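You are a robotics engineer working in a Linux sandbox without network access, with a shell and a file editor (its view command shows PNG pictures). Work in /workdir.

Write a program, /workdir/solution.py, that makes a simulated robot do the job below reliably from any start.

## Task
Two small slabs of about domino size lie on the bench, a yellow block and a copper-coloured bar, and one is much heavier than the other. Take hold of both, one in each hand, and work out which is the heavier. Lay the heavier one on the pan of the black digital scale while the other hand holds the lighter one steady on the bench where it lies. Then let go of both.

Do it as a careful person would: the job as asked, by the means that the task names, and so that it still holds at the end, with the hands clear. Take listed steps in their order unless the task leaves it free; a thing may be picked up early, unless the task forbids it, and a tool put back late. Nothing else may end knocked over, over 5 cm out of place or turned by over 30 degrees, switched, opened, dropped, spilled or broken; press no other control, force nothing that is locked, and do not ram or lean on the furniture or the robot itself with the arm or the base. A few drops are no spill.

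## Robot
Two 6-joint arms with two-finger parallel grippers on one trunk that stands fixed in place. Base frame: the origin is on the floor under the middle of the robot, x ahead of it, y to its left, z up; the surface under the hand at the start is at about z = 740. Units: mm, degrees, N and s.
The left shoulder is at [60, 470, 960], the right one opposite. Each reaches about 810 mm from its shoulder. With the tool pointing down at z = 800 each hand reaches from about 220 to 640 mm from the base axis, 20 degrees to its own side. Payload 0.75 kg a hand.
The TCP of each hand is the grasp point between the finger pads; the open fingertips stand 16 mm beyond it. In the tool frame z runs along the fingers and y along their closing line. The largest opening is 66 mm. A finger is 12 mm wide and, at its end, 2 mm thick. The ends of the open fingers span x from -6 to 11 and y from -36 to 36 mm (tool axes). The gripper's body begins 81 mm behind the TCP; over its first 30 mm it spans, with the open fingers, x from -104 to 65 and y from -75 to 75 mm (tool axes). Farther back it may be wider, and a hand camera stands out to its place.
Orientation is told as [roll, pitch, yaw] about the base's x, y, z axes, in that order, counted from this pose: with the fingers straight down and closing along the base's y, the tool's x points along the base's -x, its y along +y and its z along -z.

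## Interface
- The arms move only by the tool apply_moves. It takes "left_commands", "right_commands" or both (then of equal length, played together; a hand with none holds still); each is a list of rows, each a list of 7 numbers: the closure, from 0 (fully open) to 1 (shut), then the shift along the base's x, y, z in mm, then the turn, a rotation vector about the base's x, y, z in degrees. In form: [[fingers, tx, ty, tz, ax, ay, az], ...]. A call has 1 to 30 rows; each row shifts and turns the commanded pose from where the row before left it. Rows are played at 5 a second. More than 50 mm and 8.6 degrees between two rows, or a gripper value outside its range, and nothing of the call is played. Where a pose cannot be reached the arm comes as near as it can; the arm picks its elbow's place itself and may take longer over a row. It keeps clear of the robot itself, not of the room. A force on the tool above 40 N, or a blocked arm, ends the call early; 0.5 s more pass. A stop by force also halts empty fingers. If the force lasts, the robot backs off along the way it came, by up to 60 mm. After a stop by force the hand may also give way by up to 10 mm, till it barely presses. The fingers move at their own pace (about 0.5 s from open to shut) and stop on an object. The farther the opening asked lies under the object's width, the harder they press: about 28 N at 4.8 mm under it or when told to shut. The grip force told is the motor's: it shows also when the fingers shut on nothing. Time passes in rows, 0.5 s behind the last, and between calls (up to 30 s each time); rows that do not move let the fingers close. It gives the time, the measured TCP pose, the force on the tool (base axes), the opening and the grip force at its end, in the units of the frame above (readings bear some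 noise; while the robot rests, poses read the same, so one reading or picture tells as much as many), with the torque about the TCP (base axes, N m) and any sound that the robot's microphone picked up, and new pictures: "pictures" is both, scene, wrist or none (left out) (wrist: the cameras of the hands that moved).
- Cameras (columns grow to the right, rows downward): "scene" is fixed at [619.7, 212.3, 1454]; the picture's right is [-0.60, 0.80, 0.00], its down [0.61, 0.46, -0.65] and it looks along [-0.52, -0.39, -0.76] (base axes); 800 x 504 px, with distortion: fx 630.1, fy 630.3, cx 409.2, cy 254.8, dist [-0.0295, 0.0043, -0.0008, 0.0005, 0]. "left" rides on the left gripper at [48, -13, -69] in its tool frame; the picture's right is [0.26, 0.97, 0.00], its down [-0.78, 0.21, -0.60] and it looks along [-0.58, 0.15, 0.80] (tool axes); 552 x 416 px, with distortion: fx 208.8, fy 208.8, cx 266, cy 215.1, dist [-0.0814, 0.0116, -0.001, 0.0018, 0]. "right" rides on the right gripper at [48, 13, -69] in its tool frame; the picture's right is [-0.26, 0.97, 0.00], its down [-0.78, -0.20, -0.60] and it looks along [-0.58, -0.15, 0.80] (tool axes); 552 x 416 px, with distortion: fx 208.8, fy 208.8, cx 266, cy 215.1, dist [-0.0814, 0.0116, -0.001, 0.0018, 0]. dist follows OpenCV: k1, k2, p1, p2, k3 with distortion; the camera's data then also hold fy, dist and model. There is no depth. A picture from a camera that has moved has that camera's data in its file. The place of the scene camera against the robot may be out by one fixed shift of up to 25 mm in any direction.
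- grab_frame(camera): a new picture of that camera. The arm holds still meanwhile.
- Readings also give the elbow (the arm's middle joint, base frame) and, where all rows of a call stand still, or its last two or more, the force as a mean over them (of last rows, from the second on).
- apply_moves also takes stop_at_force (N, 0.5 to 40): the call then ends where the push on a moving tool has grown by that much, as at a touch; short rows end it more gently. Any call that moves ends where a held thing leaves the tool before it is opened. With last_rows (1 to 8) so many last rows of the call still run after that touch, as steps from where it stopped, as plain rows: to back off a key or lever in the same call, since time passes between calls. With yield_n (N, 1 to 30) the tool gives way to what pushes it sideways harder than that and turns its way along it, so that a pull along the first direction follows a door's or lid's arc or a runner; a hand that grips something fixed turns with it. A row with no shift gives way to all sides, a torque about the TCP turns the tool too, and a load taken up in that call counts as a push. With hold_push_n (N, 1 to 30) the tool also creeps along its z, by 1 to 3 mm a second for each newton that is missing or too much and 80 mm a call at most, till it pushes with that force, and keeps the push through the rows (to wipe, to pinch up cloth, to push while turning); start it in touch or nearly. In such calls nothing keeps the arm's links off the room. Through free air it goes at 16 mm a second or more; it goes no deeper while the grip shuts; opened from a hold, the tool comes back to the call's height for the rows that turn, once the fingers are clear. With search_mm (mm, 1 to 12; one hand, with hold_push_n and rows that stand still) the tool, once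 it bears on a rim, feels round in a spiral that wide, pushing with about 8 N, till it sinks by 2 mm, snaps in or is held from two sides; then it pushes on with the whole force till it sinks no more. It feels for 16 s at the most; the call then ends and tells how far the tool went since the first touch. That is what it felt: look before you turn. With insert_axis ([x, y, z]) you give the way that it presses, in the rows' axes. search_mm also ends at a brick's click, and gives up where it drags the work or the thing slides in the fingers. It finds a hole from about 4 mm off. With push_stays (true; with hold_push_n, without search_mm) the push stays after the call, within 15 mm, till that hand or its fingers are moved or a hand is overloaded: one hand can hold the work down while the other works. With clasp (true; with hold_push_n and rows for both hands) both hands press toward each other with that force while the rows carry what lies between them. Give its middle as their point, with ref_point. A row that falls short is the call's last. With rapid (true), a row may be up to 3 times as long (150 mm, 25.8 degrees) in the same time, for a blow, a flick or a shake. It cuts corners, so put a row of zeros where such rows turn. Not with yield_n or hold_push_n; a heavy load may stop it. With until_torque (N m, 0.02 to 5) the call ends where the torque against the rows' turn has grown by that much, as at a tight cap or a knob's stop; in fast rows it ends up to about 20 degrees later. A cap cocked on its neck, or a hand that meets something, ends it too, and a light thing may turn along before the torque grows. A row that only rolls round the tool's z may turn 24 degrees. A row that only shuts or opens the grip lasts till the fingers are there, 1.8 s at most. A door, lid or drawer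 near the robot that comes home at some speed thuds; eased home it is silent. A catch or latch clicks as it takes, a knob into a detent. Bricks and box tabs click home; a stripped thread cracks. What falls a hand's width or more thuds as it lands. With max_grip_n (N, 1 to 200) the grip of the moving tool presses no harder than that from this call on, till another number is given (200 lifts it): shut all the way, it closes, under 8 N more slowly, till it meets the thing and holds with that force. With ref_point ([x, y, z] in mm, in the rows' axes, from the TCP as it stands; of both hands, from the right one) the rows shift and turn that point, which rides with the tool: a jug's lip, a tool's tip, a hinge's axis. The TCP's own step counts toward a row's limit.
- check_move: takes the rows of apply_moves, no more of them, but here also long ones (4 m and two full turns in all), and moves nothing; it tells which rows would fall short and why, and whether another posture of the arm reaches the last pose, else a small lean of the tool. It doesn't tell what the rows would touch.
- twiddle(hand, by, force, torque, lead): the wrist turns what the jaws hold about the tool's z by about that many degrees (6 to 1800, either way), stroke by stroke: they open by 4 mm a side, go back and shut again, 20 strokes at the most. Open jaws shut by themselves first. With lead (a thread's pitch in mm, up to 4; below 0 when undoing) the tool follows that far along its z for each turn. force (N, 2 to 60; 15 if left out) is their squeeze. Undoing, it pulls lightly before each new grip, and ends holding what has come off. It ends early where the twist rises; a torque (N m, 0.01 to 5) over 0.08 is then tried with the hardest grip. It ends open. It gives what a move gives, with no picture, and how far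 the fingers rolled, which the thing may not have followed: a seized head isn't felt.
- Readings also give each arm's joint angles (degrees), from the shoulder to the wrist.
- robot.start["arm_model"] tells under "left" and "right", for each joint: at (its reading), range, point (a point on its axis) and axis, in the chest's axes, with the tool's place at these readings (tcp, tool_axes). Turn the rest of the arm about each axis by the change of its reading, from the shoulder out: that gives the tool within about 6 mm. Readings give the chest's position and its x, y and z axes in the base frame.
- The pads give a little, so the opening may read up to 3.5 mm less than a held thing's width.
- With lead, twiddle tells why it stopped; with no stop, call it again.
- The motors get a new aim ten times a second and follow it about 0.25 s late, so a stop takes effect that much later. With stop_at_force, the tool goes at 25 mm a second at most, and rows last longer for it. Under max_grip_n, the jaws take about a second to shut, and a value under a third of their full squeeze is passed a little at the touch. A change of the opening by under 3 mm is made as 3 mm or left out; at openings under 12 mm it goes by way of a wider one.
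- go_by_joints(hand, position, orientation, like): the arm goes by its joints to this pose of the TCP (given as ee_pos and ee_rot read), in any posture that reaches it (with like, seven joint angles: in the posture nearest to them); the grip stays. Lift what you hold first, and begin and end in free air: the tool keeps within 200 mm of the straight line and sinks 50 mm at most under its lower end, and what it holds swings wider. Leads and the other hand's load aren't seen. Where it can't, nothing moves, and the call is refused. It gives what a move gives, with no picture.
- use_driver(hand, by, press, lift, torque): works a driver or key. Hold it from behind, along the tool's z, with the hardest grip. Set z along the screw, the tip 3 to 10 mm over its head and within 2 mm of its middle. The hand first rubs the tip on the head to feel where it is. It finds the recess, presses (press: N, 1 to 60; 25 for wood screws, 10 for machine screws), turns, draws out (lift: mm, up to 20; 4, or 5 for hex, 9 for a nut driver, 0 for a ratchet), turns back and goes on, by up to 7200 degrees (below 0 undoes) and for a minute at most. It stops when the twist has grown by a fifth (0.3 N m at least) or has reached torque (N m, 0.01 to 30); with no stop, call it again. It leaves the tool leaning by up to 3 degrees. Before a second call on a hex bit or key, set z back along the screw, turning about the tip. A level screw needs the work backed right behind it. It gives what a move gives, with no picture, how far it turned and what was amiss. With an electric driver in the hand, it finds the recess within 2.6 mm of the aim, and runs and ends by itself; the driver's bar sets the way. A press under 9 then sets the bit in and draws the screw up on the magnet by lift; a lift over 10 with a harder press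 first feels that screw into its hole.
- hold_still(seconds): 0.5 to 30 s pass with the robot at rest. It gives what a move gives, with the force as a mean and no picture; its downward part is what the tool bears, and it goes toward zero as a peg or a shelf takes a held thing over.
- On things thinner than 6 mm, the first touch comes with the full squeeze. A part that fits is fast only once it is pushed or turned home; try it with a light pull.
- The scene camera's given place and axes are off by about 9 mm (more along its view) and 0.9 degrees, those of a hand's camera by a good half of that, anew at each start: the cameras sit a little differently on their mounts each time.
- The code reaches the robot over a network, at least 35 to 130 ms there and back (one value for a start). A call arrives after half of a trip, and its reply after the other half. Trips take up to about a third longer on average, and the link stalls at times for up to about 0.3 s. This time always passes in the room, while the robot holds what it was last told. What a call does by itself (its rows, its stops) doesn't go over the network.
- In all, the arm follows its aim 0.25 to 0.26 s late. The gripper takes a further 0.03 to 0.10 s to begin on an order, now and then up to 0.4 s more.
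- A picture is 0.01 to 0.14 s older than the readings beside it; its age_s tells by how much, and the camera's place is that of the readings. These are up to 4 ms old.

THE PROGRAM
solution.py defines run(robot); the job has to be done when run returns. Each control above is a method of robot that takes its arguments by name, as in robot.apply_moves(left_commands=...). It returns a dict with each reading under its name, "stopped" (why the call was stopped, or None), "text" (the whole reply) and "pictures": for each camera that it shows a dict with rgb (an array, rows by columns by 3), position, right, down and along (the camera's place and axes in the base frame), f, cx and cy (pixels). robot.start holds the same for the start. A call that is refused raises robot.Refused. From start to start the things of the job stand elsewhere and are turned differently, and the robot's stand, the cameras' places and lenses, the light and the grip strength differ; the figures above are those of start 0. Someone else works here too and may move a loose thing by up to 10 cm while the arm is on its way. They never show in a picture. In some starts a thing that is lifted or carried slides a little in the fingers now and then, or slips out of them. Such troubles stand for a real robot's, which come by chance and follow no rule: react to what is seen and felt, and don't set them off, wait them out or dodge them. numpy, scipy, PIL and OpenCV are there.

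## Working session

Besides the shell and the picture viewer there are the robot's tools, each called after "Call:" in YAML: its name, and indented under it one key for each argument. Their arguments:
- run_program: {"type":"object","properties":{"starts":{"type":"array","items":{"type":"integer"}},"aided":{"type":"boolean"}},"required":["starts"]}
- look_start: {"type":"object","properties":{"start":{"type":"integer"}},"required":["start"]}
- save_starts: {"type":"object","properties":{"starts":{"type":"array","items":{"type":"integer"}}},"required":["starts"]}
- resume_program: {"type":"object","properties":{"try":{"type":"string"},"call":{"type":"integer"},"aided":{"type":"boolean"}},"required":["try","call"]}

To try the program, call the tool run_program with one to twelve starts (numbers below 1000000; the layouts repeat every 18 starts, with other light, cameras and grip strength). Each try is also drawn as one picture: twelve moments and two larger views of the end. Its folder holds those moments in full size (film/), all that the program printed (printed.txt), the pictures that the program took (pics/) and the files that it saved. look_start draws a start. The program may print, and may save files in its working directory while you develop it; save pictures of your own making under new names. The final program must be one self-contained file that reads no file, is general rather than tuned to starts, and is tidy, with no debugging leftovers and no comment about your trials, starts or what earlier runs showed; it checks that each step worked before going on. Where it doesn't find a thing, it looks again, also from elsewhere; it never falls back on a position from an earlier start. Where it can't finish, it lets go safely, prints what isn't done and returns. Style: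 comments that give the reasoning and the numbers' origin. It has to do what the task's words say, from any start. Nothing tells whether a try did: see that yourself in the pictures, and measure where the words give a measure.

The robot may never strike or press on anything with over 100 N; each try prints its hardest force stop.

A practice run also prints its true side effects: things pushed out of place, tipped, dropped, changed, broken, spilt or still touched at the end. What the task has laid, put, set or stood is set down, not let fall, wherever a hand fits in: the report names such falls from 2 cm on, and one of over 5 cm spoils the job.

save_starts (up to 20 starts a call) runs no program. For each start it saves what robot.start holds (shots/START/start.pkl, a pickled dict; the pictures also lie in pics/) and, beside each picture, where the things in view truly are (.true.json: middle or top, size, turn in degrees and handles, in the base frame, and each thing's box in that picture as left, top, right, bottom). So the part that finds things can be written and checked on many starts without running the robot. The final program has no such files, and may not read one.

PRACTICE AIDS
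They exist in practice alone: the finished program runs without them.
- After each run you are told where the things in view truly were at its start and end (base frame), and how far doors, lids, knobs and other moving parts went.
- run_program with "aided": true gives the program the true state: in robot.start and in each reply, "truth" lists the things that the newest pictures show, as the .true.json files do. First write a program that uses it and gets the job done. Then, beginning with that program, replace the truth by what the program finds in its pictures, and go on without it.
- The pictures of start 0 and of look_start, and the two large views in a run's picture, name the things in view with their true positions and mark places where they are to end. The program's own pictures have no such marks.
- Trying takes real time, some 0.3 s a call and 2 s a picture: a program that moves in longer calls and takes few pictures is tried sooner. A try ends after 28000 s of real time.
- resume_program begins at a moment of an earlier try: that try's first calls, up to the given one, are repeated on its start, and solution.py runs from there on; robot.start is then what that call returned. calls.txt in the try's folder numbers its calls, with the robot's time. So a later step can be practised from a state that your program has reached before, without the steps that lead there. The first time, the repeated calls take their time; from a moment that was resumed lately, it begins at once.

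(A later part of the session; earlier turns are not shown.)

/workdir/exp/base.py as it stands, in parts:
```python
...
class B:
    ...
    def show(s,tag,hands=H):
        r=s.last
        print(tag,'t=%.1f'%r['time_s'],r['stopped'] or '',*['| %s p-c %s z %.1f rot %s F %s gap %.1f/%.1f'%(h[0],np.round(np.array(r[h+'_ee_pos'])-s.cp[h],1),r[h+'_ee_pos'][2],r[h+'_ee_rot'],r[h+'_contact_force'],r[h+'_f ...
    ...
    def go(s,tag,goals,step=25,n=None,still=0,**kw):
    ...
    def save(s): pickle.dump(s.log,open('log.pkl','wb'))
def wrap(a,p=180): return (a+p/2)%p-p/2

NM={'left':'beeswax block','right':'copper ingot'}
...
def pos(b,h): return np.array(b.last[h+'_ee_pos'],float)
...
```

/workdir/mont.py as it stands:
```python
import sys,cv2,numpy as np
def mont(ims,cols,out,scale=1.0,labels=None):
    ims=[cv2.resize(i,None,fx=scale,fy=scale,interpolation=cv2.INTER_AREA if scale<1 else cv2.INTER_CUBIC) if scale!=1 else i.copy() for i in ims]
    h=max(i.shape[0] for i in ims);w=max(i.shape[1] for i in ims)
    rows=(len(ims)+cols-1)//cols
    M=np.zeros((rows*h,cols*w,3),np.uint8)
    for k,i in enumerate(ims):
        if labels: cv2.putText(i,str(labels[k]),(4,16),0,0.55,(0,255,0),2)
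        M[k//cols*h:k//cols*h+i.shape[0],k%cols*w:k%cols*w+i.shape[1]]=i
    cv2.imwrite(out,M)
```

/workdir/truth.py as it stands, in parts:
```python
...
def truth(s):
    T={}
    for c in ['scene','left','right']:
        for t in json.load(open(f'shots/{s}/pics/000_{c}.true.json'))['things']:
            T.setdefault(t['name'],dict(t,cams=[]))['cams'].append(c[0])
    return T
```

Call:
run_program:
  starts: [1,2]
  aided: true

```text
start 1: the program ran to its end; ended at 462 s after 170 calls; force stops 2, the hardest at 64 N; side effects: none; picture: runs/003_start1/film.png
truly, at the start (base frame, mm): beeswax block middle [243.0, 238.0, 747.0], turned 45.0 degrees; copper ingot middle [246.0, -234.0, 744.0], turned 3.0 degrees; kitchen scale pan top [408.0, 35.0, 758.0], turned -90.0 degrees; kitchen scale tare button middle [304.0, -20.0, 759.0], slid to -0.0 (shut 0.0, open 2.0); kitchen scale middle [390.0, 35.0, 749.0], turned -90.0 degrees; long plastic wrapper middle [605.0, -213.0, 743.0], its own corners [[644.0, -363.0, 746.0], [588.0, -60.0, 740.0], [563.0, -64.0, 742.0], [619.0, -366.0, 740.0]], 100% lying open; desk lamp middle [609.0, 525.0, 968.0], turned 90.0 degrees; water bottle middle [588.0, -393.0, 899.0], turned 90.0 degrees; brass filigree ornament middle [647.0, -190.0, 749.0], turned 82.0 degrees; red and yellow snack bag middle [663.0, -31.0, 753.0]
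truly, at the end (base frame, mm): beeswax block middle [239.0, 240.0, 748.0], turned 45.0 degrees; copper ingot middle [316.0, -255.0, 744.0], turned 2.0 degrees; kitchen scale pan top [408.0, 35.0, 758.0], turned -90.0 degrees; kitchen scale tare button middle [304.0, -20.0, 759.0], slid to -0.0 (shut 0.0, open 2.0); kitchen scale middle [390.0, 35.0, 749.0], turned -90.0 degrees; long plastic wrapper middle [605.0, -213.0, 743.0], its own corners [[644.0, -363.0, 746.0], [588.0, -60.0, 740.0], [563.0, -64.0, 742.0], [619.0, -366.0, 740.0]], 100% lying open; water bottle middle [588.0, -393.0, 899.0], turned 90.0 degrees; brass filigree ornament middle [647.0, -190.0, 749.0], turned 82.0 degrees; flat file middle [678.0, -336.0, 748.0], turned 90.0 degrees; black pin vice middle [670.0, -429.0, 752.0], turned 90.0 degrees; red and yellow snack bag middle [663.0, -31.0, 753.0]; borax bag middle [729.0, -176.0, 745.0]; part stripped red wire middle [744.0, -386.0, 742.0], turned 90.0 degrees; desk lamp middle [609.0, 525.0, 968.0], turned 90.0 degrees; thick copper wire middle [751.0, -358.0, 742.0], turned 90.0 degrees; crumpled tissue middle [749.0, -111.0, 745.0], its own corners [[770.0, -172.0, 740.0], [810.0, -108.0, 750.0], [731.0, -51.0, 742.0], [686.0, -109.0, 740.0]], 92% lying open
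truly, parts that move: kitchen scale tare button slides from 0 (shut) to 2 (open) mm: -0 at the start, -0 to -0 on the way, -0 at the end
appr t=9.4  | l p-c [-0.4 -0.6  8.5] z 775.5 rot [-0.6, -0.7, 44.9] F [-1.8, 1.3, 6.5] gap 47.9/0.0 | r p-c [-2.9 -0.9  7.7] z 776.9 rot [0.9, -0.3, 2.1] F [0.1, 0.4, 5.0] gap 38.2/0.1
touch t=21.1  | l p-c [ 1.  -1.4 12.5] z 757.5 rot [-1.1, -0.7, 44.9] F [-4.5, 6.1, 25.3] gap 46.8/0.0 | r p-c [-2.3 -1.4 11.1] z 756.3 rot [0.8, -0.2, 2.1] F [-2.8, -1.8, 15.6] gap 37.4/0.0
{'left': (np.float64(757.5), np.float64(749.0)), 'right': (np.float64(756.3), np.float64(748.6))}
shut t=131.2  | l p-c [ 0.7 -0.6  8.2] z 757.7 rot [-0.7, -0.7, 45.0] F [-1.9, 3.8, 10.4] gap 23.8/32.9 | r p-c [-1.  -1.3  7.5] z 756.6 rot [0.9, -0.5, 2.0] F [1.1, 0.6, 7.4] gap 13.0/33.3
down t=239.7  | l p-c [-0.1  0.5  8.4] z 757.9 rot [-0.5, -0.7, 45.0] F [-0.1, 1.0, 10.1] gap 23.8/32.7 | r p-c [-1.5 -1.5  7.5] z 756.6 rot [0.8, -0.5, 2.0] F [-2.1, -0.3, 5.6] gap 13.0/33.2
open t=241.3 stopped in row 1 (left hand): the force on the tool passed its limit at 47 N (the readings are from after the stop); the commanded pose is now the measured one | l p-c [0. 0. 0.] z 758.3 rot [0.4, -1.0, 44.7] F [0.1, -1.7, 0.3] gap 40.7/0.0 | r p-c [0. 0. 0.] z 756.6 rot [0.6, -0.6, 1.8] F [2.5, 1.5, -0.2] gap 37.8/0.0
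shut t=351.5  | l p-c [ 4.6 -5.6  7.6] z 757.1 rot [-1.5, -0.6, 45.0] F [3.3, -1.6, 17.2] gap 24.1/33.0 | r p-c [ 2.4 -0.1  7.4] z 756.5 rot [0.8, -1.1, 1.9] F [-1.3, -4.2, 18.9] gap 13.0/33.1
down t=459.8  | l p-c [ 2.5 -2.5  7.7] z 757.2 rot [-0.6, -0.8, 44.9] F [-4.5, 5.9, 25.4] gap 23.8/32.5 | r p-c [1.9 1.  7.5] z 756.6 rot [1.1, -1.0, 1.8] F [-1.1, -1.0, 14.5] gap 13.0/33.1
open t=461.5 stopped in row 1 (left hand): the force on the tool passed its limit at 64 N (the readings are from after the stop); the commanded pose is now the measured one | l p-c [0. 0. 0.] z 758.4 rot [1.6, -1.0, 43.9] F [-3.5, 3.7, 13.4] gap 45.4/0.0 | r p-c [0. 0. 0.] z 756.8 rot [1.0, -1.1, 1.7] F [2.1, 1.2, 0.0] gap 37.8/0.0

start 2: the program ran to its end; ended at 469 s after 169 calls; force stops 0; side effects: none; picture: runs/003_start2/film.png
truly, at the start (base frame, mm): beeswax block middle [315.0, 163.0, 747.0], turned 71.0 degrees; copper ingot middle [406.0, -228.0, 744.0], turned 2.0 degrees; kitchen scale pan top [433.0, -100.0, 758.0], turned -90.0 degrees; kitchen scale tare button middle [329.0, -155.0, 759.0], slid to -0.0 (shut 0.0, open 2.0); kitchen scale middle [415.0, -100.0, 749.0], turned -90.0 degrees; water bottle middle [688.0, -493.0, 899.0], turned 90.0 degrees; long plastic wrapper middle [705.0, -313.0, 743.0], its own corners [[744.0, -463.0, 746.0], [688.0, -160.0, 740.0], [663.0, -164.0, 742.0], [719.0, -466.0, 740.0]], 100% lying open; brass filigree ornament middle [747.0, -290.0, 749.0], turned 82.0 degrees; flat file middle [778.0, -436.0, 748.0], turned 90.0 degrees; red and yellow snack bag middle [763.0, -131.0, 753.0]; borax bag middle [829.0, -276.0, 745.0]; desk lamp middle [634.0, 390.0, 968.0], turned 90.0 degrees; black pin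 vice middle [770.0, -529.0, 752.0], turned 90.0 degrees
truly, at the end (base frame, mm): beeswax block middle [313.0, 165.0, 747.0], turned 75.0 degrees; copper ingot middle [408.0, -230.0, 744.0], turned 5.0 degrees; kitchen scale pan top [433.0, -100.0, 758.0], turned -90.0 degrees; kitchen scale middle [415.0, -100.0, 749.0], turned -90.0 degrees; long plastic wrapper middle [705.0, -313.0, 743.0], its own corners [[744.0, -463.0, 746.0], [688.0, -160.0, 740.0], [663.0, -164.0, 742.0], [719.0, -466.0, 740.0]], 100% lying open; brass filigree ornament middle [747.0, -290.0, 749.0], turned 82.0 degrees; desk lamp middle [634.0, 390.0, 968.0], turned 90.0 degrees; red and yellow snack bag middle [763.0, -131.0, 753.0]; flat file middle [778.0, -436.0, 748.0], turned 90.0 degrees; borax bag middle [829.0, -276.0, 745.0]; crumpled tissue middle [849.0, -211.0, 745.0], its own corners [[870.0, -272.0, 740.0], [910.0, -208.0, 750.0], [831.0, -151.0, 742.0], [786.0, -209.0, 740.0]], 92% lying open
truly, parts that move: kitchen scale tare button slides from 0 (shut) to 2 (open) mm: -0 at the start, -0 to -0 on the way, -0 at the end
appr t=9.6  | l p-c [-0.3  0.7 10.1] z 775.1 rot [-0.7, -1.1, 71.0] F [3.0, -2.2, 4.6] gap 48.1/0.0 | r p-c [ 0.4 -0.1  6.8] z 774.8 rot [0.3, -0.8, 1.9] F [0.2, -0.1, 4.6] gap 38.0/0.2
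touch t=20.8  | l p-c [-1.   2.3 13.8] z 756.8 rot [-0.6, -1.2, 70.9] F [-1.6, 2.0, 16.4] gap 48.4/1.3 | r p-c [-0.4 -0.4 11.1] z 757.1 rot [0.2, -0.7, 2.1] F [-4.9, -3.0, 15.5] gap 37.7/0.2
{'left': (np.float64(756.8), np.float64(746.6999999999999)), 'right': (np.float64(757.1), np.float64(750.3000000000002))}
shut t=132.7  | l p-c [-0.9  1.9  9.2] z 756.4 rot [-0.7, -1.2, 70.8] F [-1.5, 2.6, 7.0] gap 23.8/32.1 | r p-c [ 0.1 -0.7  6.9] z 757.7 rot [0.2, -0.9, 1.9] F [2.9, 1.6, 7.8] gap 12.8/31.7
down t=242.7  | l p-c [-1.9  3.1  9. ] z 756.2 rot [-0.4, -1.1, 70.9] F [-2.3, 3.8, 7.1] gap 23.8/32.0 | r p-c [ 0.7 -0.5  9.7] z 760.5 rot [0.3, -0.9, 1.9] F [-4.3, -2.9, 11.3] gap 12.8/32.3
open t=244.9  | l p-c [1.2 2.1 9.8] z 757.0 rot [-1.1, -1.0, 70.9] F [0.7, 2.0, 4.7] gap 47.6/0.1 | r p-c [-0.4 -0.9  6.6] z 757.4 rot [0.1, -0.6, 2.0] F [-1.3, -1.7, 7.9] gap 37.7/0.0
shut t=356.7  | l p-c [-1.1  2.2  9.2] z 756.4 rot [-0.8, -1.2, 71.0] F [-0.7, 2.5, 6.0] gap 23.8/31.9 | r p-c [-0.8 -0.5  6.8] z 757.6 rot [0.2, -0.7, 2.0] F [-5.1, -1.4, 6.4] gap 12.8/32.0
down t=466.8  | l p-c [-1.8  2.9  9.5] z 756.7 rot [-0.5, -1.2, 71.0] F [-1.8, 3.0, 7.5] gap 23.8/32.3 | r p-c [ 0.3 -0.9  8. ] z 758.8 rot [0.2, -0.9, 2.0] F [-1.9, -2.1, 7.2] gap 12.8/32.3
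open t=468.6  | l p-c [-0.1  2.7  9.4] z 756.6 rot [-0.8, -1.1, 71.1] F [2.1, 1.2, 6.7] gap 47.8/0.0 | r p-c [-0.6 -1.   7.1] z 757.9 rot [0.3, -0.7, 2.1] F [-2.9, -1.1, 7.0] gap 38.0/0.1
```

```bash
cd /workdir; ls runs
```

```text
002_start0
003_start1
003_start2
```

```bash
cd /workdir; cat > an2.py <<'E'
import pickle,numpy as np,sys,itertools
np.set_printoptions(precision=2,suppress=True,linewidth=200)
for d in sys.argv[1:]:
    L=pickle.load(open(f'runs/{d}/log.pkl','rb'))
    groups=[]
    for k,g in itertools.groupby(L,key=lambda x:x[0][:6]):
        g=list(g)
        if k[:2] in('E_','L_'): groups.append((k,g))
    for h in ('left','right'):
        print(d,h)
        for k,g in groups:
            out=k
            for e in('up','dn'):
                R=[r for t,r in g if t.endswith(e)][1:]
                z=np.array([r[h+'_ee_pos'][2]-r['cp'][h][2] for r in R]); F=np.array([r[h+'_mean force'][2] for r in R])
                out+='  %s z%.0f dz %.2f±%.2f Fz %.2f±%.2f'%(e,R[0][h+'_ee_pos'][2],z.mean(),z.std(),F.mean(),F.std())
            print('  ',out)
E
python3 an2.py 003_start1 003_start2
```

```text
003_start1 left
   E_fast  up z772 dz -2.14±0.72 Fz -11.31±0.30  dn z761 dz 7.99±0.61 Fz 6.68±0.09
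   E_slow  up z772 dz -2.80±0.28 Fz -11.57±0.16  dn z760 dz 7.64±0.37 Fz 6.85±0.23
   L_fast  up z772 dz -2.50±0.38 Fz -11.45±0.13  dn z761 dz 8.24±0.63 Fz 6.66±0.13
   L_slow  up z772 dz -2.83±0.41 Fz -11.65±0.22  dn z761 dz 7.85±0.46 Fz 6.63±0.11
   E_fast  up z768 dz -7.22±0.51 Fz -11.44±0.15  dn z758 dz 4.91±0.11 Fz 13.26±1.24
   E_slow  up z767 dz -7.49±0.52 Fz -11.51±0.16  dn z758 dz 4.85±0.09 Fz 13.64±1.91
   L_fast  up z768 dz -6.71±0.61 Fz -11.52±0.11  dn z758 dz 4.39±0.18 Fz 8.97±2.09
   L_slow  up z768 dz -7.21±0.23 Fz -11.59±0.33  dn z757 dz 4.34±0.15 Fz 11.76±1.72
003_start1 right
   E_fast  up z772 dz -3.18±0.46 Fz -9.36±0.12  dn z761 dz 8.15±0.63 Fz 5.57±0.14
   E_slow  up z772 dz -3.39±0.40 Fz -9.50±0.14  dn z761 dz 7.70±0.62 Fz 5.55±0.18
   L_fast  up z773 dz -3.09±0.72 Fz -9.96±0.22  dn z761 dz 7.81±0.50 Fz 5.17±0.13
   L_slow  up z771 dz -3.53±0.36 Fz -10.11±0.11  dn z760 dz 7.74±0.50 Fz 5.16±0.25
   E_fast  up z768 dz -7.48±0.60 Fz -9.39±0.13  dn z757 dz 4.09±0.25 Fz 7.38±1.91
   E_slow  up z767 dz -7.39±0.41 Fz -9.52±0.21  dn z757 dz 4.04±0.19 Fz 6.79±1.26
   L_fast  up z768 dz -7.56±0.80 Fz -10.00±0.08  dn z756 dz 3.91±0.24 Fz 7.86±1.44
   L_slow  up z767 dz -7.66±0.36 Fz -10.08±0.10  dn z756 dz 4.14±0.28 Fz 6.32±1.19
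003_start2 left
   E_fast  up z768 dz -5.10±0.40 Fz -8.99±0.16  dn z760 dz 8.93±0.27 Fz 5.47±0.14
   E_slow  up z767 dz -5.54±0.36 Fz -8.95±0.18  dn z760 dz 8.88±0.46 Fz 5.50±0.04
   L_fast  up z768 dz -5.11±0.52 Fz -9.11±0.18  dn z761 dz 9.00±0.49 Fz 5.22±0.15
   L_slow  up z767 dz -5.62±0.14 Fz -9.24±0.14  dn z760 dz 8.91±0.29 Fz 5.29±0.11
   E_fast  up z768 dz -4.97±0.14 Fz -8.99±0.21  dn z760 dz 9.30±0.31 Fz 5.32±0.14
   E_slow  up z767 dz -5.31±0.29 Fz -8.98±0.17  dn z760 dz 9.11±0.23 Fz 5.37±0.17
   L_fast  up z767 dz -5.15±0.42 Fz -9.21±0.08  dn z761 dz 9.00±0.68 Fz 5.18±0.13
   L_slow  up z768 dz -5.20±0.25 Fz -9.23±0.08  dn z760 dz 9.19±0.54 Fz 5.38±0.20
003_start2 right
   E_fast  up z766 dz -10.24±0.59 Fz -9.68±0.23  dn z761 dz 7.07±0.45 Fz 5.66±0.07
   E_slow  up z765 dz -10.68±0.29 Fz -9.77±0.11  dn z761 dz 7.20±0.28 Fz 5.78±0.13
   L_fast  up z765 dz -10.95±0.39 Fz -10.32±0.12  dn z761 dz 6.94±0.39 Fz 5.12±0.18
   L_slow  up z765 dz -11.24±0.30 Fz -10.48±0.06  dn z761 dz 7.39±0.73 Fz 6.35±1.04
   E_fast  up z766 dz -10.31±0.21 Fz -9.78±0.16  dn z762 dz 7.52±0.40 Fz 5.54±0.17
   E_slow  up z766 dz -10.60±0.34 Fz -9.84±0.06  dn z761 dz 7.15±0.12 Fz 5.78±0.21
   L_fast  up z765 dz -10.84±0.30 Fz -10.38±0.13  dn z760 dz 7.27±0.49 Fz 5.31±0.15
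   L_slow  up z766 dz -11.04±0.25 Fz -10.45±0.13  dn z761 dz 6.91±0.35 Fz 5.31±0.12
```

```bash
cd /workdir; cat > geo.py <<'E'
import numpy as np,cv2
from scipy.spatial.transform import Rotation as Rot
R0=np.diag([-1.,1,-1])
def rotm(r): return Rot.from_euler('xyz',r,degrees=True).as_matrix()@R0
def camR(p): return np.array([p['right'],p['down'],p['along']],float)
def Kof(p): return np.array([[p['f'],0,p['cx']],[0,p.get('fy',p['f']),p['cy']],[0,0,1.]])
def proj(p,X):
    c=(np.atleast_2d(X)-p['position'])@camR(p).T
    return cv2.projectPoints(c.astype(float),np.zeros(3),np.zeros(3),Kof(p),np.array(p['dist'],float))[0][:,0]
def box(c,size,yaw):
    s=np.array([[i,j,k] for k in(-.5,.5) for i,j in((-.5,-.5),(.5,-.5),(.5,.5),(-.5,.5))])*size
    return s@Rot.from_euler('z',yaw,degrees=True).as_matrix().T+c
def crop(im,c,r,z):
    M=np.array([[z,0,z*(r-c[0])],[0,z,z*(r-c[1])]],float)
    return cv2.warpAffine(im,M,(int(2*r*z),int(2*r*z)),flags=cv2.INTER_CUBIC),lambda q:(np.atleast_2d(q)*z+M[:,2])
E
python3 - <<'E'
from geo import *
from mont import *
import pickle
ims=[];lab=[]
for d in ['002_start0','003_start1','003_start2']:
    L=pickle.load(open(f'runs/{d}/log.pkl','rb'))
    for h,n in(('left','beeswax block'),('right','copper ingot')):
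        S=[(t,r) for t,r in L if h in r['pictures'] and any(x['name']==n for x in r.get('truth',[]))]
        S=[S[i] for i in (1,3,6,7)]
        for t,r in S:
            p=r['pictures'][h]; T=[x for x in r['truth'] if x['name']==n][0]
            q=proj(p,box(T['centre'],T['size'],T['yaw']))
            im,f=crop(p['rgb'][...,::-1],(275,150),100,1.6)
            cv2.polylines(im,[np.int32(f(q[4:]))],1,(0,255,0),1)
            R=rotm(r[h+'_ee_rot']);g=r[h+'_finger_gap']/2
            for s in(-1,1):
                q=proj(p,np.array([[-6,s*g,16],[6,s*g,16]])@R.T+r[h+'_ee_pos'])
                cv2.polylines(im,[np.int32(f(q))],0,(0,0,255),1)
            ims.append(im);lab.append(d[-1]+h[0]+t)
        p=S[0][1]['pictures'][h];r=S[0][1];R=rotm(r[h+'_ee_rot'])
        print(d,h,(p['position']-r[h+'_ee_pos'])@R,np.round(camR(p)@R,3).tolist())
mont(ims,4,'view/a.png',1,lab)
E
```

```text
002_start0 left [ 47.75754146 -12.70132725 -69.65050983] [[0.256, 0.967, 0.002], [-0.776, 0.206, -0.597], [-0.577, 0.151, 0.802]]
002_start0 right [ 48.18001987  12.64284867 -69.34308951] [[-0.257, 0.967, 0.0], [-0.776, -0.206, -0.597], [-0.577, -0.154, 0.802]]
003_start1 left [ 47.84665997 -12.48374329 -69.66479228] [[0.256, 0.967, 0.0], [-0.776, 0.206, -0.596], [-0.576, 0.153, 0.803]]
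003_start1 right [ 47.67678876  12.68884828 -69.4735701 ] [[-0.256, 0.967, 0.001], [-0.776, -0.205, -0.596], [-0.576, -0.153, 0.803]]
003_start2 left [ 47.98757787 -12.75159686 -70.00213673] [[0.256, 0.967, -0.002], [-0.776, 0.204, -0.597], [-0.576, 0.154, 0.802]]
003_start2 right [ 48.03856993  13.11864542 -69.68763837] [[-0.256, 0.967, 0.001], [-0.776, -0.205, -0.596], [-0.576, -0.153, 0.803]]
```

View /workdir/view/a.png

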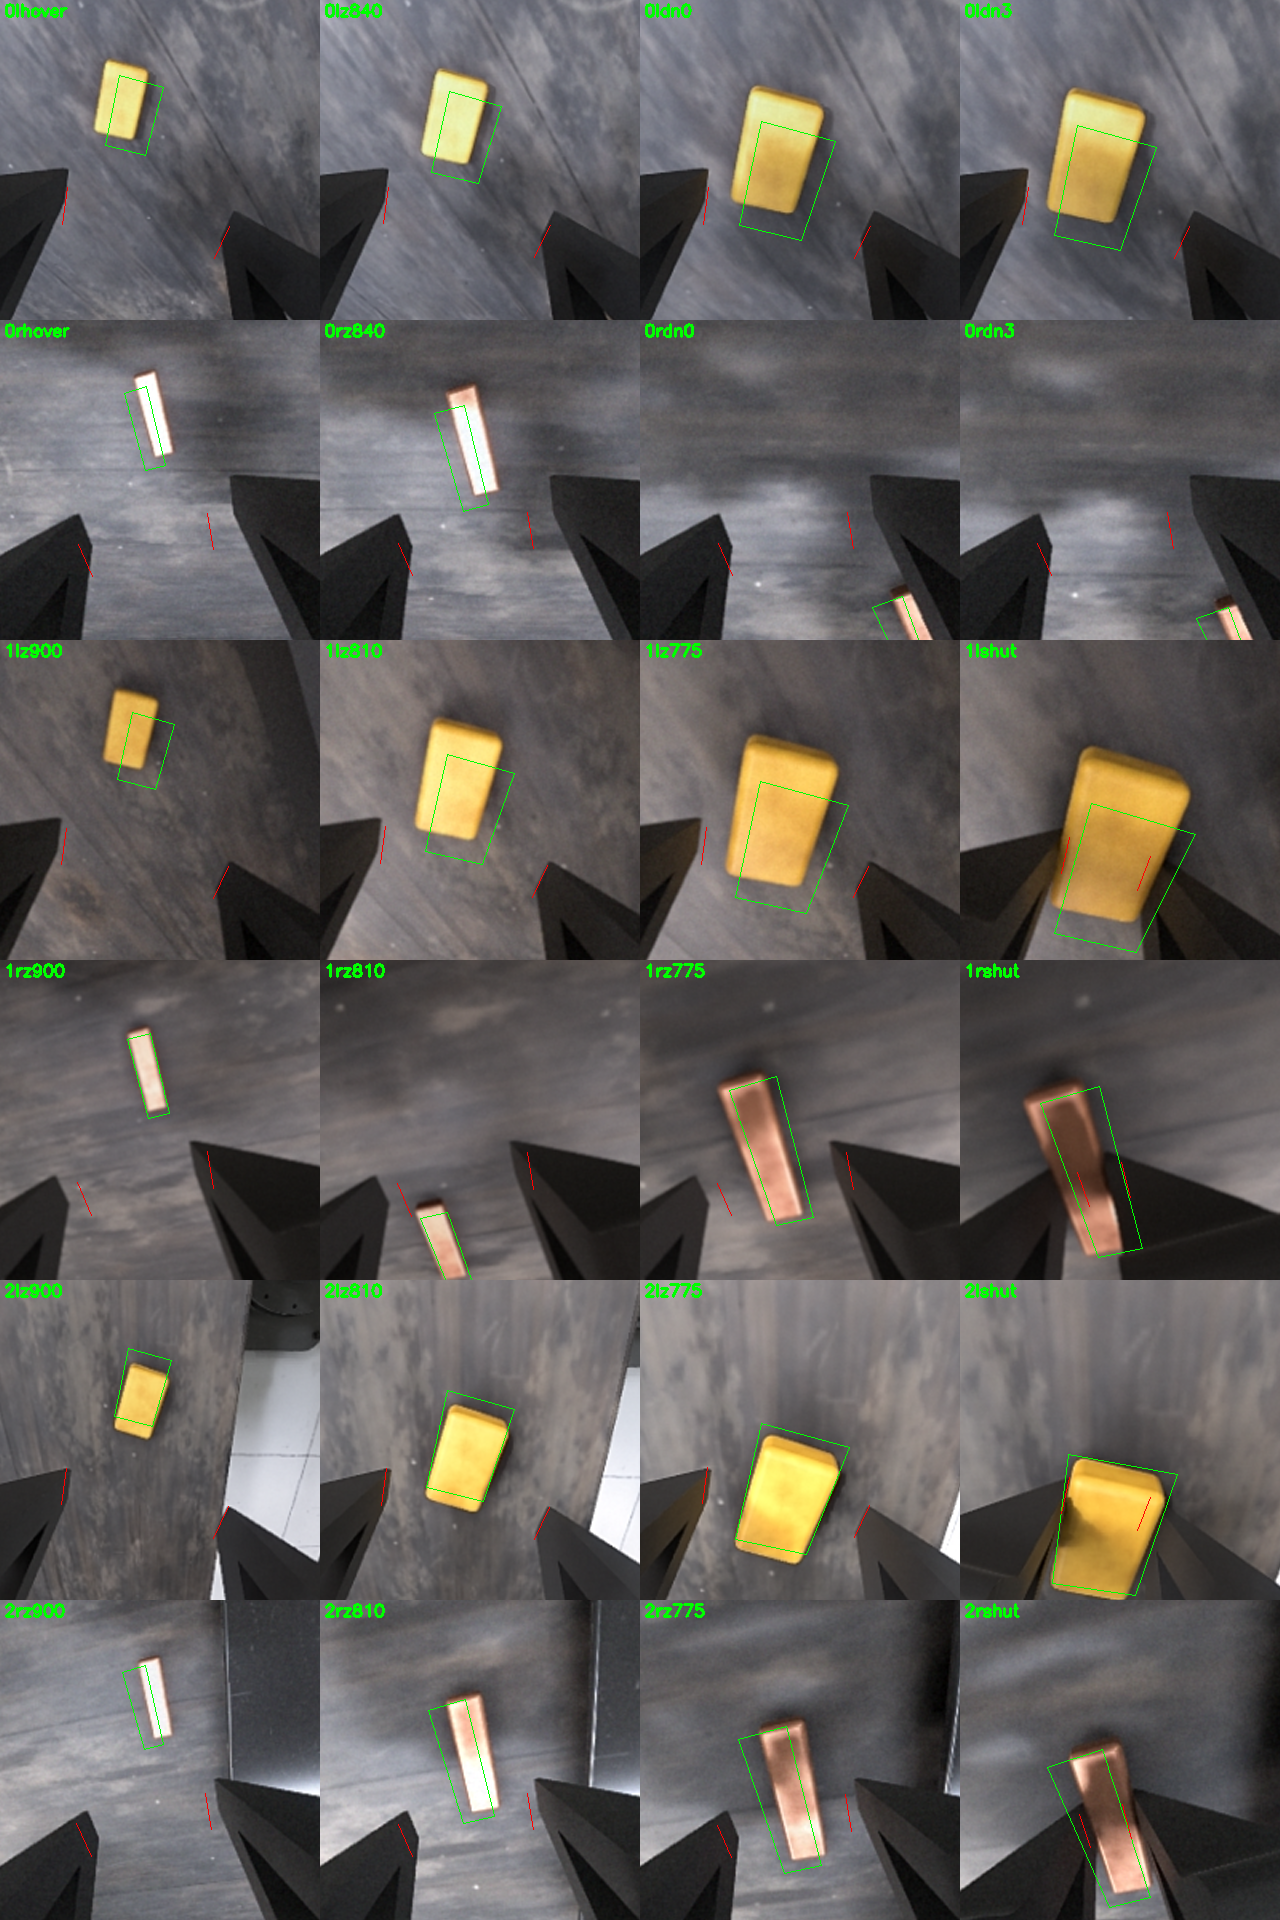

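```bash
cd /workdir; python3 - <<'E'
from geo import *
from mont import *
import pickle
ims=[]
for s,h in((8,'left'),(2,'right'),(0,'right'),(6,'right')):
    p=pickle.load(open(f'shots/{s}/start.pkl','rb'))['pictures'][h]
    im=(255*(p['rgb'][120:300,120:440,::-1]/255.)**0.5).astype(np.uint8)
    ims.append(im)
mont(ims,2,'view/a.png',2.5)
E
```

```text
(no output)
```

View /workdir/view/a.png

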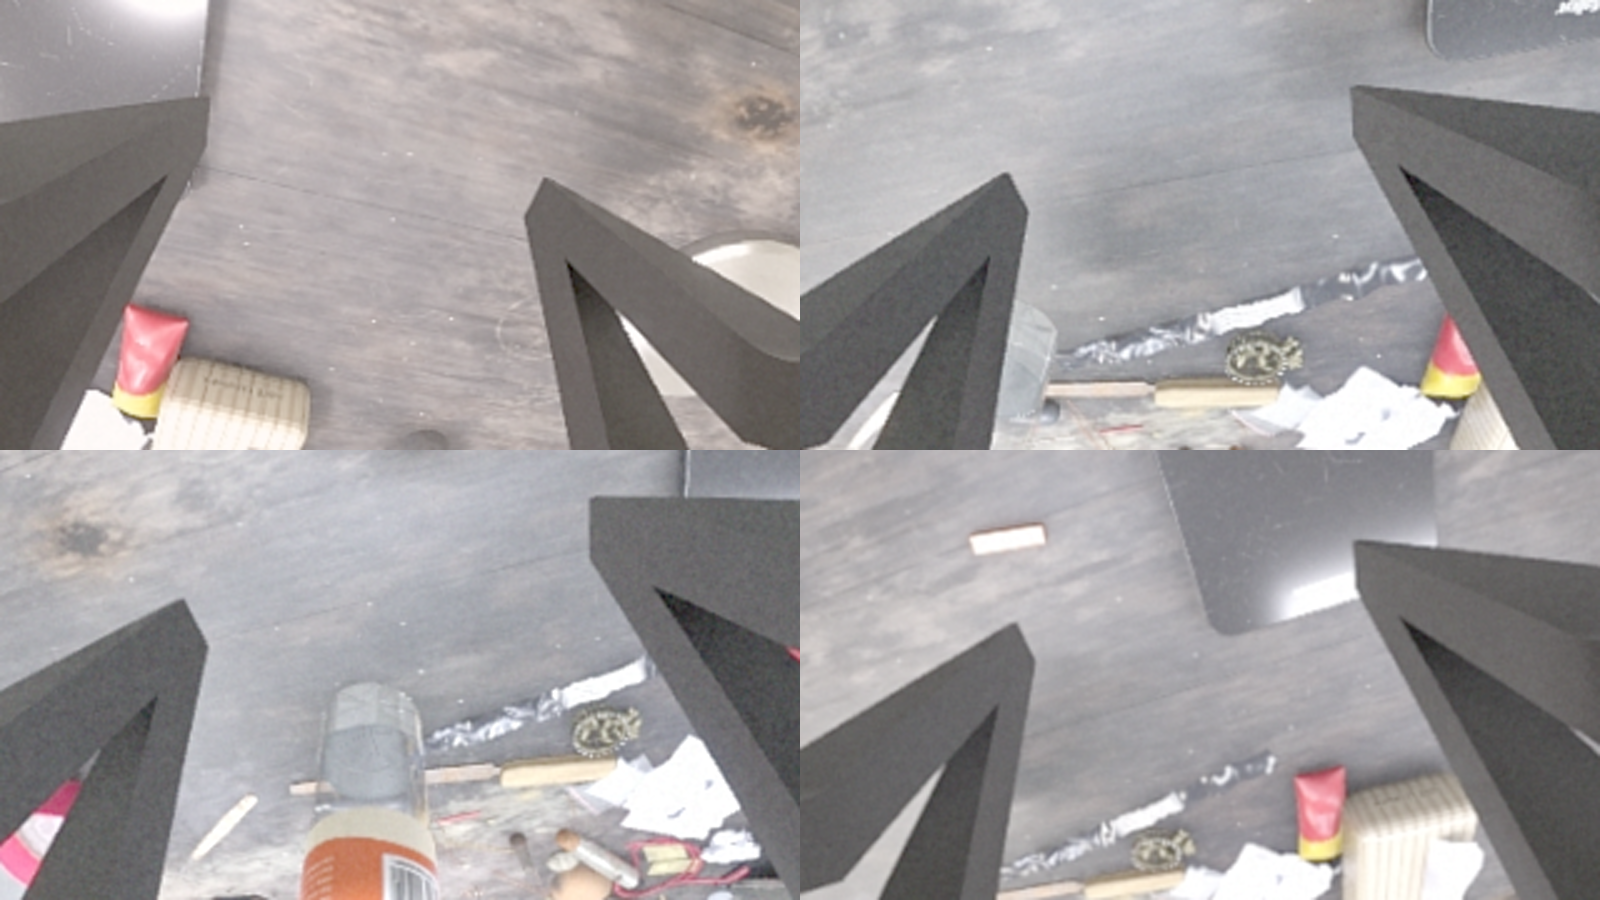

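```bash
cd /workdir; cat > fing.py <<'E'
from geo import *
from mont import *
import pickle,glob
from scipy.ndimage import map_coordinates,gaussian_filter
from scipy.optimize import least_squares
np.set_printoptions(precision=2,suppress=True,linewidth=200)
def pix(p,c):
    x=c[...,0]/c[...,2];y=c[...,1]/c[...,2];k1,k2,p1,p2,k3=p['dist'];r=x*x+y*y;s=1+r*(k1+r*(k2+r*k3))
    return np.stack([p['f']*(x*s+2*p1*x*y+p2*(r+2*x*x))+p['cx'],p['fy']*(y*s+p1*(r+2*y*y)+2*p2*x*y)+p['cy']],-1)
def verts(sh,gap,s):
    an,af,t,bn,bf,T,e,e0=sh
    g=gap/2+e0
    return np.array([[an,g,16],[-af,g,16],[-af,g+t,16],[an,g+t,16],[bn,g+e,-19],[-bf,g+e,-19],[-bf,g+T,-19],[bn,g+T,-19]])*[1,s,1]
def tocam(v,cam,X): return (X-v['pos']-cam[:3])@(v['A']@Rot.from_rotvec(cam[3:],degrees=True).as_matrix().T).T
def edges(v,sh,cam):
    out=[]
    for s in(-1,1):
        c=tocam(v,cam,verts(sh,v['gap'],s));q=c[:,:2]/c[:,2:]
        h=cv2.convexHull(q.astype(np.float32),returnPoints=False)[:,0]
        for i,j in zip(h,np.roll(h,-1)):
            if i>3 and j>3: continue
            L=np.linalg.norm(q[i]-q[j])*208
            n=int(L/4)
            for u in (np.arange(n)+.5)/max(n,1): out.append((s,i,j,u))
    return np.array(out)
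def pts(v,sh,cam,E):
    V={s:verts(sh,v['gap'],s) for s in(-1,1)}
    V=np.where(E[:,0,None,None]<0,V[-1],V[1]);k=np.arange(len(E))
    a=V[k,E[:,1].astype(int)];b=V[k,E[:,2].astype(int)];u=E[:,3:]
    q=pix(v['p'],tocam(v,cam,a+(b-a)*u));q2=pix(v['p'],tocam(v,cam,a+(b-a)*(u+.01)))
    d=q2-q;d/=np.linalg.norm(d,axis=1)[:,None]
    return q,np.c_[d[:,1],-d[:,0]]
def samp(im,q): return map_coordinates(im,[q[...,1],q[...,0]],order=1,mode='nearest')
def view(r,h):
    p=r['pictures'][h];R=rotm(r[h+'_ee_rot'])
    g=p['rgb'].astype(float).mean(2)
    return dict(p=p,pos=(p['position']-r[h+'_ee_pos'])@R,A=camR(p)@R,gap=r[h+'_finger_gap'],g=gaussian_filter(g,.7),lg=np.log(gaussian_filter(g,1)+10))
def coarse(v,sh):
    E=edges(v,sh,np.zeros(6));V={s:verts(sh,v['gap'],s) for s in(-1,1)}
    V=np.where(E[:,0,None,None]<0,V[-1],V[1]);k=np.arange(len(E))
    a=V[k,E[:,1].astype(int)];b=V[k,E[:,2].astype(int)];X=a+(b-a)*E[:,3:]
    _,n=pts(v,sh,np.zeros(6),E)
    r=np.arange(-18,19,1.5);O=np.stack(np.meshgrid(r,r,r),-1).reshape(-1,3)
    q=pix(v['p'],(X[None]-v['pos']-O[:,None])@v['A'].T)
    sc=np.tanh((samp(v['lg'],q+4*n)-samp(v['lg'],q-4*n))/.5).mean(1)
    return O[sc.argmax()],sc.max()
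if __name__=='__main__':
    G=[]
    for s in range(18):
        r=pickle.load(open(f'shots/{s}/start.pkl','rb'))
        for h in('left','right'): G.append([view(r,h)])
    for s,d in enumerate(['002_start0','003_start1','003_start2']):
        L=pickle.load(open(f'runs/{d}/log.pkl','rb'))
        for i,h in enumerate(('left','right')):
            G[2*s+i]+=[view(r,h) for t,r in L if h in r['pictures']][1:5]
    sh=np.array([5,5,1.5,10,10,14,0,0.])
    C=np.zeros((len(G),6))
    for i,g in enumerate(G): C[i,:3],sc=coarse(g[0],sh)
    for it,W in enumerate((8,6,4,3,2.5,2)):
        M=[]
        for i,g in enumerate(G):
            for v in g:
                E=edges(v,sh,C[i]);q,n=pts(v,sh,C[i],E);t=np.arange(-W,W+.01,.1)
                Q=q[:,None]+t[None,:,None]*n[:,None]
                d=samp(v['g'],Q+.7*n[:,None])-samp(v['g'],Q-.7*n[:,None]);k=d.argmax(1);ok=(d.max(1)>4)&(k>0)&(k<len(t)-1)
                M.append((i,v,E[ok],Q[np.arange(len(k)),k][ok],n[ok]))
        def res(x):
            s=x[:8];c=x[8:].reshape(-1,6)
            return np.concatenate([((pts(v,s,c[i],E)[0]-Q)*n).sum(1)/.4 for i,v,E,Q,n in M]+[(c/[5,5,5,.3,.3,.3]).ravel(),[(s[0]-s[1])/.3,s[7]/.1,s[6]/.1]])
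        from scipy.sparse import lil_matrix
        N=sum(len(m[2]) for m in M);S=lil_matrix((N+6*len(G)+3,8+6*len(G)));S[:N,:8]=1;S[-3:,:8]=1;o=0
        for m in M: S[o:o+len(m[2]),8+6*m[0]:14+6*m[0]]=1;o+=len(m[2])
        for k in range(6*len(G)): S[N+k,8+k]=1
        r=least_squares(res,np.r_[sh,C.ravel()],jac_sparsity=S,loss='soft_l1',max_nfev=25,x_scale='jac')
        sh=r.x[:8];C=r.x[8:].reshape(-1,6);print(W,sh,N,np.median(abs(r.fun[:N]))*.4)
    print(C.mean(0),C.std(0),abs(C).max(0));print(C[:8])
    ims=[]
    for i in(0,1,2,3,8,9,13,20,21):
        v=G[i][-1];im,f=crop((255*(v['p']['rgb'][...,::-1]/255.)**.5).astype(np.uint8),(275,190),130,1.8)
        q,n=pts(v,sh,C[i],edges(v,sh,C[i]))
        for a in f(q): cv2.circle(im,tuple(np.int32(a)),1,(0,0,255),-1)
        ims.append(im[80:380])
    mont(ims,3,'view/a.png')
E
time python3 fing.py
```

```text
8 [ 4.67  4.52  2.92 11.71 15.65 17.6   2.75 -0.05] 4745 0.1843312462520592
6 [ 5.04  4.88  1.93 11.86 17.55 17.73  3.52  0.12] 5573 0.1729281797434507
4 [ 5.07  4.91  1.72 11.85 17.55 17.64  3.51  0.13] 5692 0.17518829163990357
3 [ 5.04  4.9   1.89 11.84 17.56 17.71  3.52  0.12] 5670 0.183605797371272
2.5 [ 5.06  4.92  1.73 11.86 17.54 17.58  3.5   0.13] 5682 0.1867056229576973
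2 [ 5.03  4.89  1.9  11.84 17.56 17.74  3.52  0.12] 5652 0.18210974640243993
[-3.1   0.31 -0.78 -0.07  0.01 -0.06] [4.   2.91 4.79 0.27 0.29 0.28] [12.04  6.   12.75  0.68  0.75  0.89]
[[ -5.6    0.77  -1.66   0.1    0.12  -0.1 ]
 [-12.04  -6.     6.23   0.06  -0.17  -0.32]
 [ -4.49  -0.02   1.29  -0.49   0.53  -0.89]
 [ -5.94   4.91   1.73   0.19   0.14   0.15]
 [  1.39  -2.08  -3.41  -0.68  -0.24  -0.14]
 [ -1.48  -3.09  -4.81  -0.19  -0.49   0.01]
 [  0.93  -5.49  -1.27  -0.26  -0.75   0.1 ]
 [ -4.04  -1.85   4.33   0.62   0.4   -0.4 ]]
real	0m17.655s
user	0m17.032s
sys	0m0.791s
```

View /workdir/view/a.png

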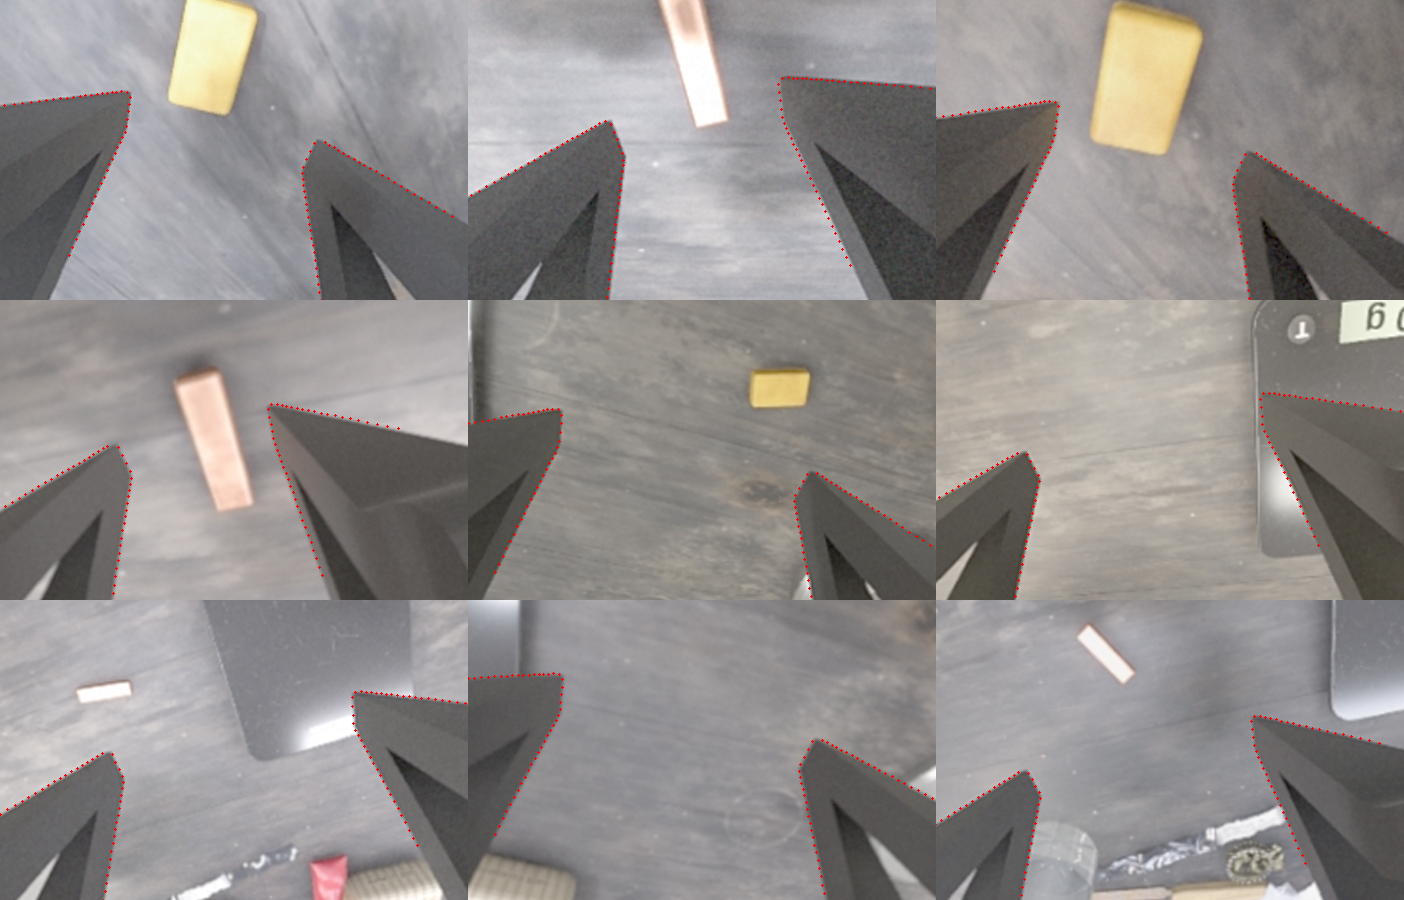

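```bash
cd /workdir; sed -e 's|\[(s\[0\]-s\[1\])/.3,s\[7\]/.1,s\[6\]/.1\]|[(s[0]-s[1]-5.5)/.02,s[7]/.01,s[6]/.002]|' -e 's|sh=np.array(\[5,5,1.5,10,10,14,0,0.\])|sh=np.array([7.75,2.25,1.5,14,8,17,0,0.])|' -e "s|loss='soft_l1'|loss=rho|" fing.py > fing2.py; python3 - <<'E'
s=open('fing2.py').read()
s=s.replace("        from scipy.sparse","""        def rho(z):
            n=len(z)-3-6*len(G);t=1+z[:n];o=np.zeros((3,len(z)));o[0]=z;o[1]=1
            o[0,:n]=2*(t**.5-1);o[1,:n]=t**-.5;o[2,:n]=-.5*t**-1.5;return o
        from scipy.sparse""")
open('fing2.py','w').write(s)
E
python3 fing2.py
cat > exp/e3.py <<'E'
def tool(yaw,pitch): return Rot.from_euler('z',yaw,degrees=True).as_matrix()@rotm([0,-pitch,0])
def run(robot):
    b=B(robot)
    rng=np.random.default_rng(int(b.cp['left'][0]*10))
    P={'left':0,'right':rng.choice([0,15,25])}
    OP={'left':1-43/66,'right':1-32/66}
    b.go('back',{h:(np.r_[min(b.cp[h][0],340),b.truth[NM[h]]['centre'][1]+(20 if h=='left' else -20),960],None,0) for h in H},pictures='both',still=2)
    off={h:np.zeros(3) for h in H}
    for k,z in enumerate((900,850,810,785,770,764)):
        G={h:(np.r_[b.truth[NM[h]]['centre'][:2],z],tool(wrap(b.truth[NM[h]]['yaw']-(-45 if h=='left' else 45))+(-45 if h=='left' else 45),P[h]),OP[h]) for h in H}
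        b.go('z%d'%z,{h:(G[h][0]-off[h],G[h][1],G[h][2]) for h in H},pictures='both' if z in(900,785) else 'wrist',still=2)
        if k: off={h:pos(b,h)-b.cp[h] for h in H}
        if b.last['stopped']: b.show('z%d'%z)
    b.show('appr')
    d=pos(b,'left')-pos(b,'right'); d[2]=0; n=np.linalg.norm(d)
    r=robot.check_move(right_commands=[[0.5,0,0,40,0,0,0]]+[[0.5,*map(float,d*(1-260/n)),0,0,0]]+[[0.5,*map(float,d/n*20),0,0,0]]*10)
    print({k:v for k,v in r.items() if k!='pictures'})
    b.save()
E
cat exp/base.py exp/e3.py > solution.py
```

```text
8 [ 7.73  2.23  1.64 16.39  7.79 11.99  0.    0.07] 5216 0.25704896258979365
6 [ 7.78  2.28  1.3  16.26  7.76 11.88  0.    0.07] 4730 0.26387369766952634
4 [ 7.8   2.3   1.2  16.31  7.78 11.69  0.    0.07] 4716 0.2648838917842174
3 [ 7.81  2.31  1.15 16.33  7.78 11.63  0.    0.07] 4701 0.2670830290737795
2.5 [ 7.8   2.3   1.23 16.25  7.79 11.9   0.    0.07] 4673 0.2669574393683728
2 [ 7.76  2.26  1.44 16.16  7.81 12.27  0.    0.06] 4653 0.25021071118022037
[-0.34  0.43 -1.15 -0.02 -0.   -0.01] [3.68 3.56 4.79 1.15 0.35 0.58] [ 9.37  6.66 12.11  1.74  0.8   1.16]
[[-2.96  4.1  -1.48  1.74  0.1   0.58]
 [-9.37 -6.66  6.97 -0.33 -0.34 -0.35]
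 [-2.17  3.59  1.27  1.3   0.75 -0.03]
 [-3.77  2.35  1.71 -1.16  0.37 -0.18]
 [ 2.81  2.08 -3.79  1.18  0.51  0.85]
 [ 0.35 -5.   -4.58 -1.1  -0.12 -0.29]
 [ 3.41 -1.77 -2.48  1.4  -0.38  0.87]
 [-1.16 -4.37  3.75 -0.57  0.35 -0.97]]
```

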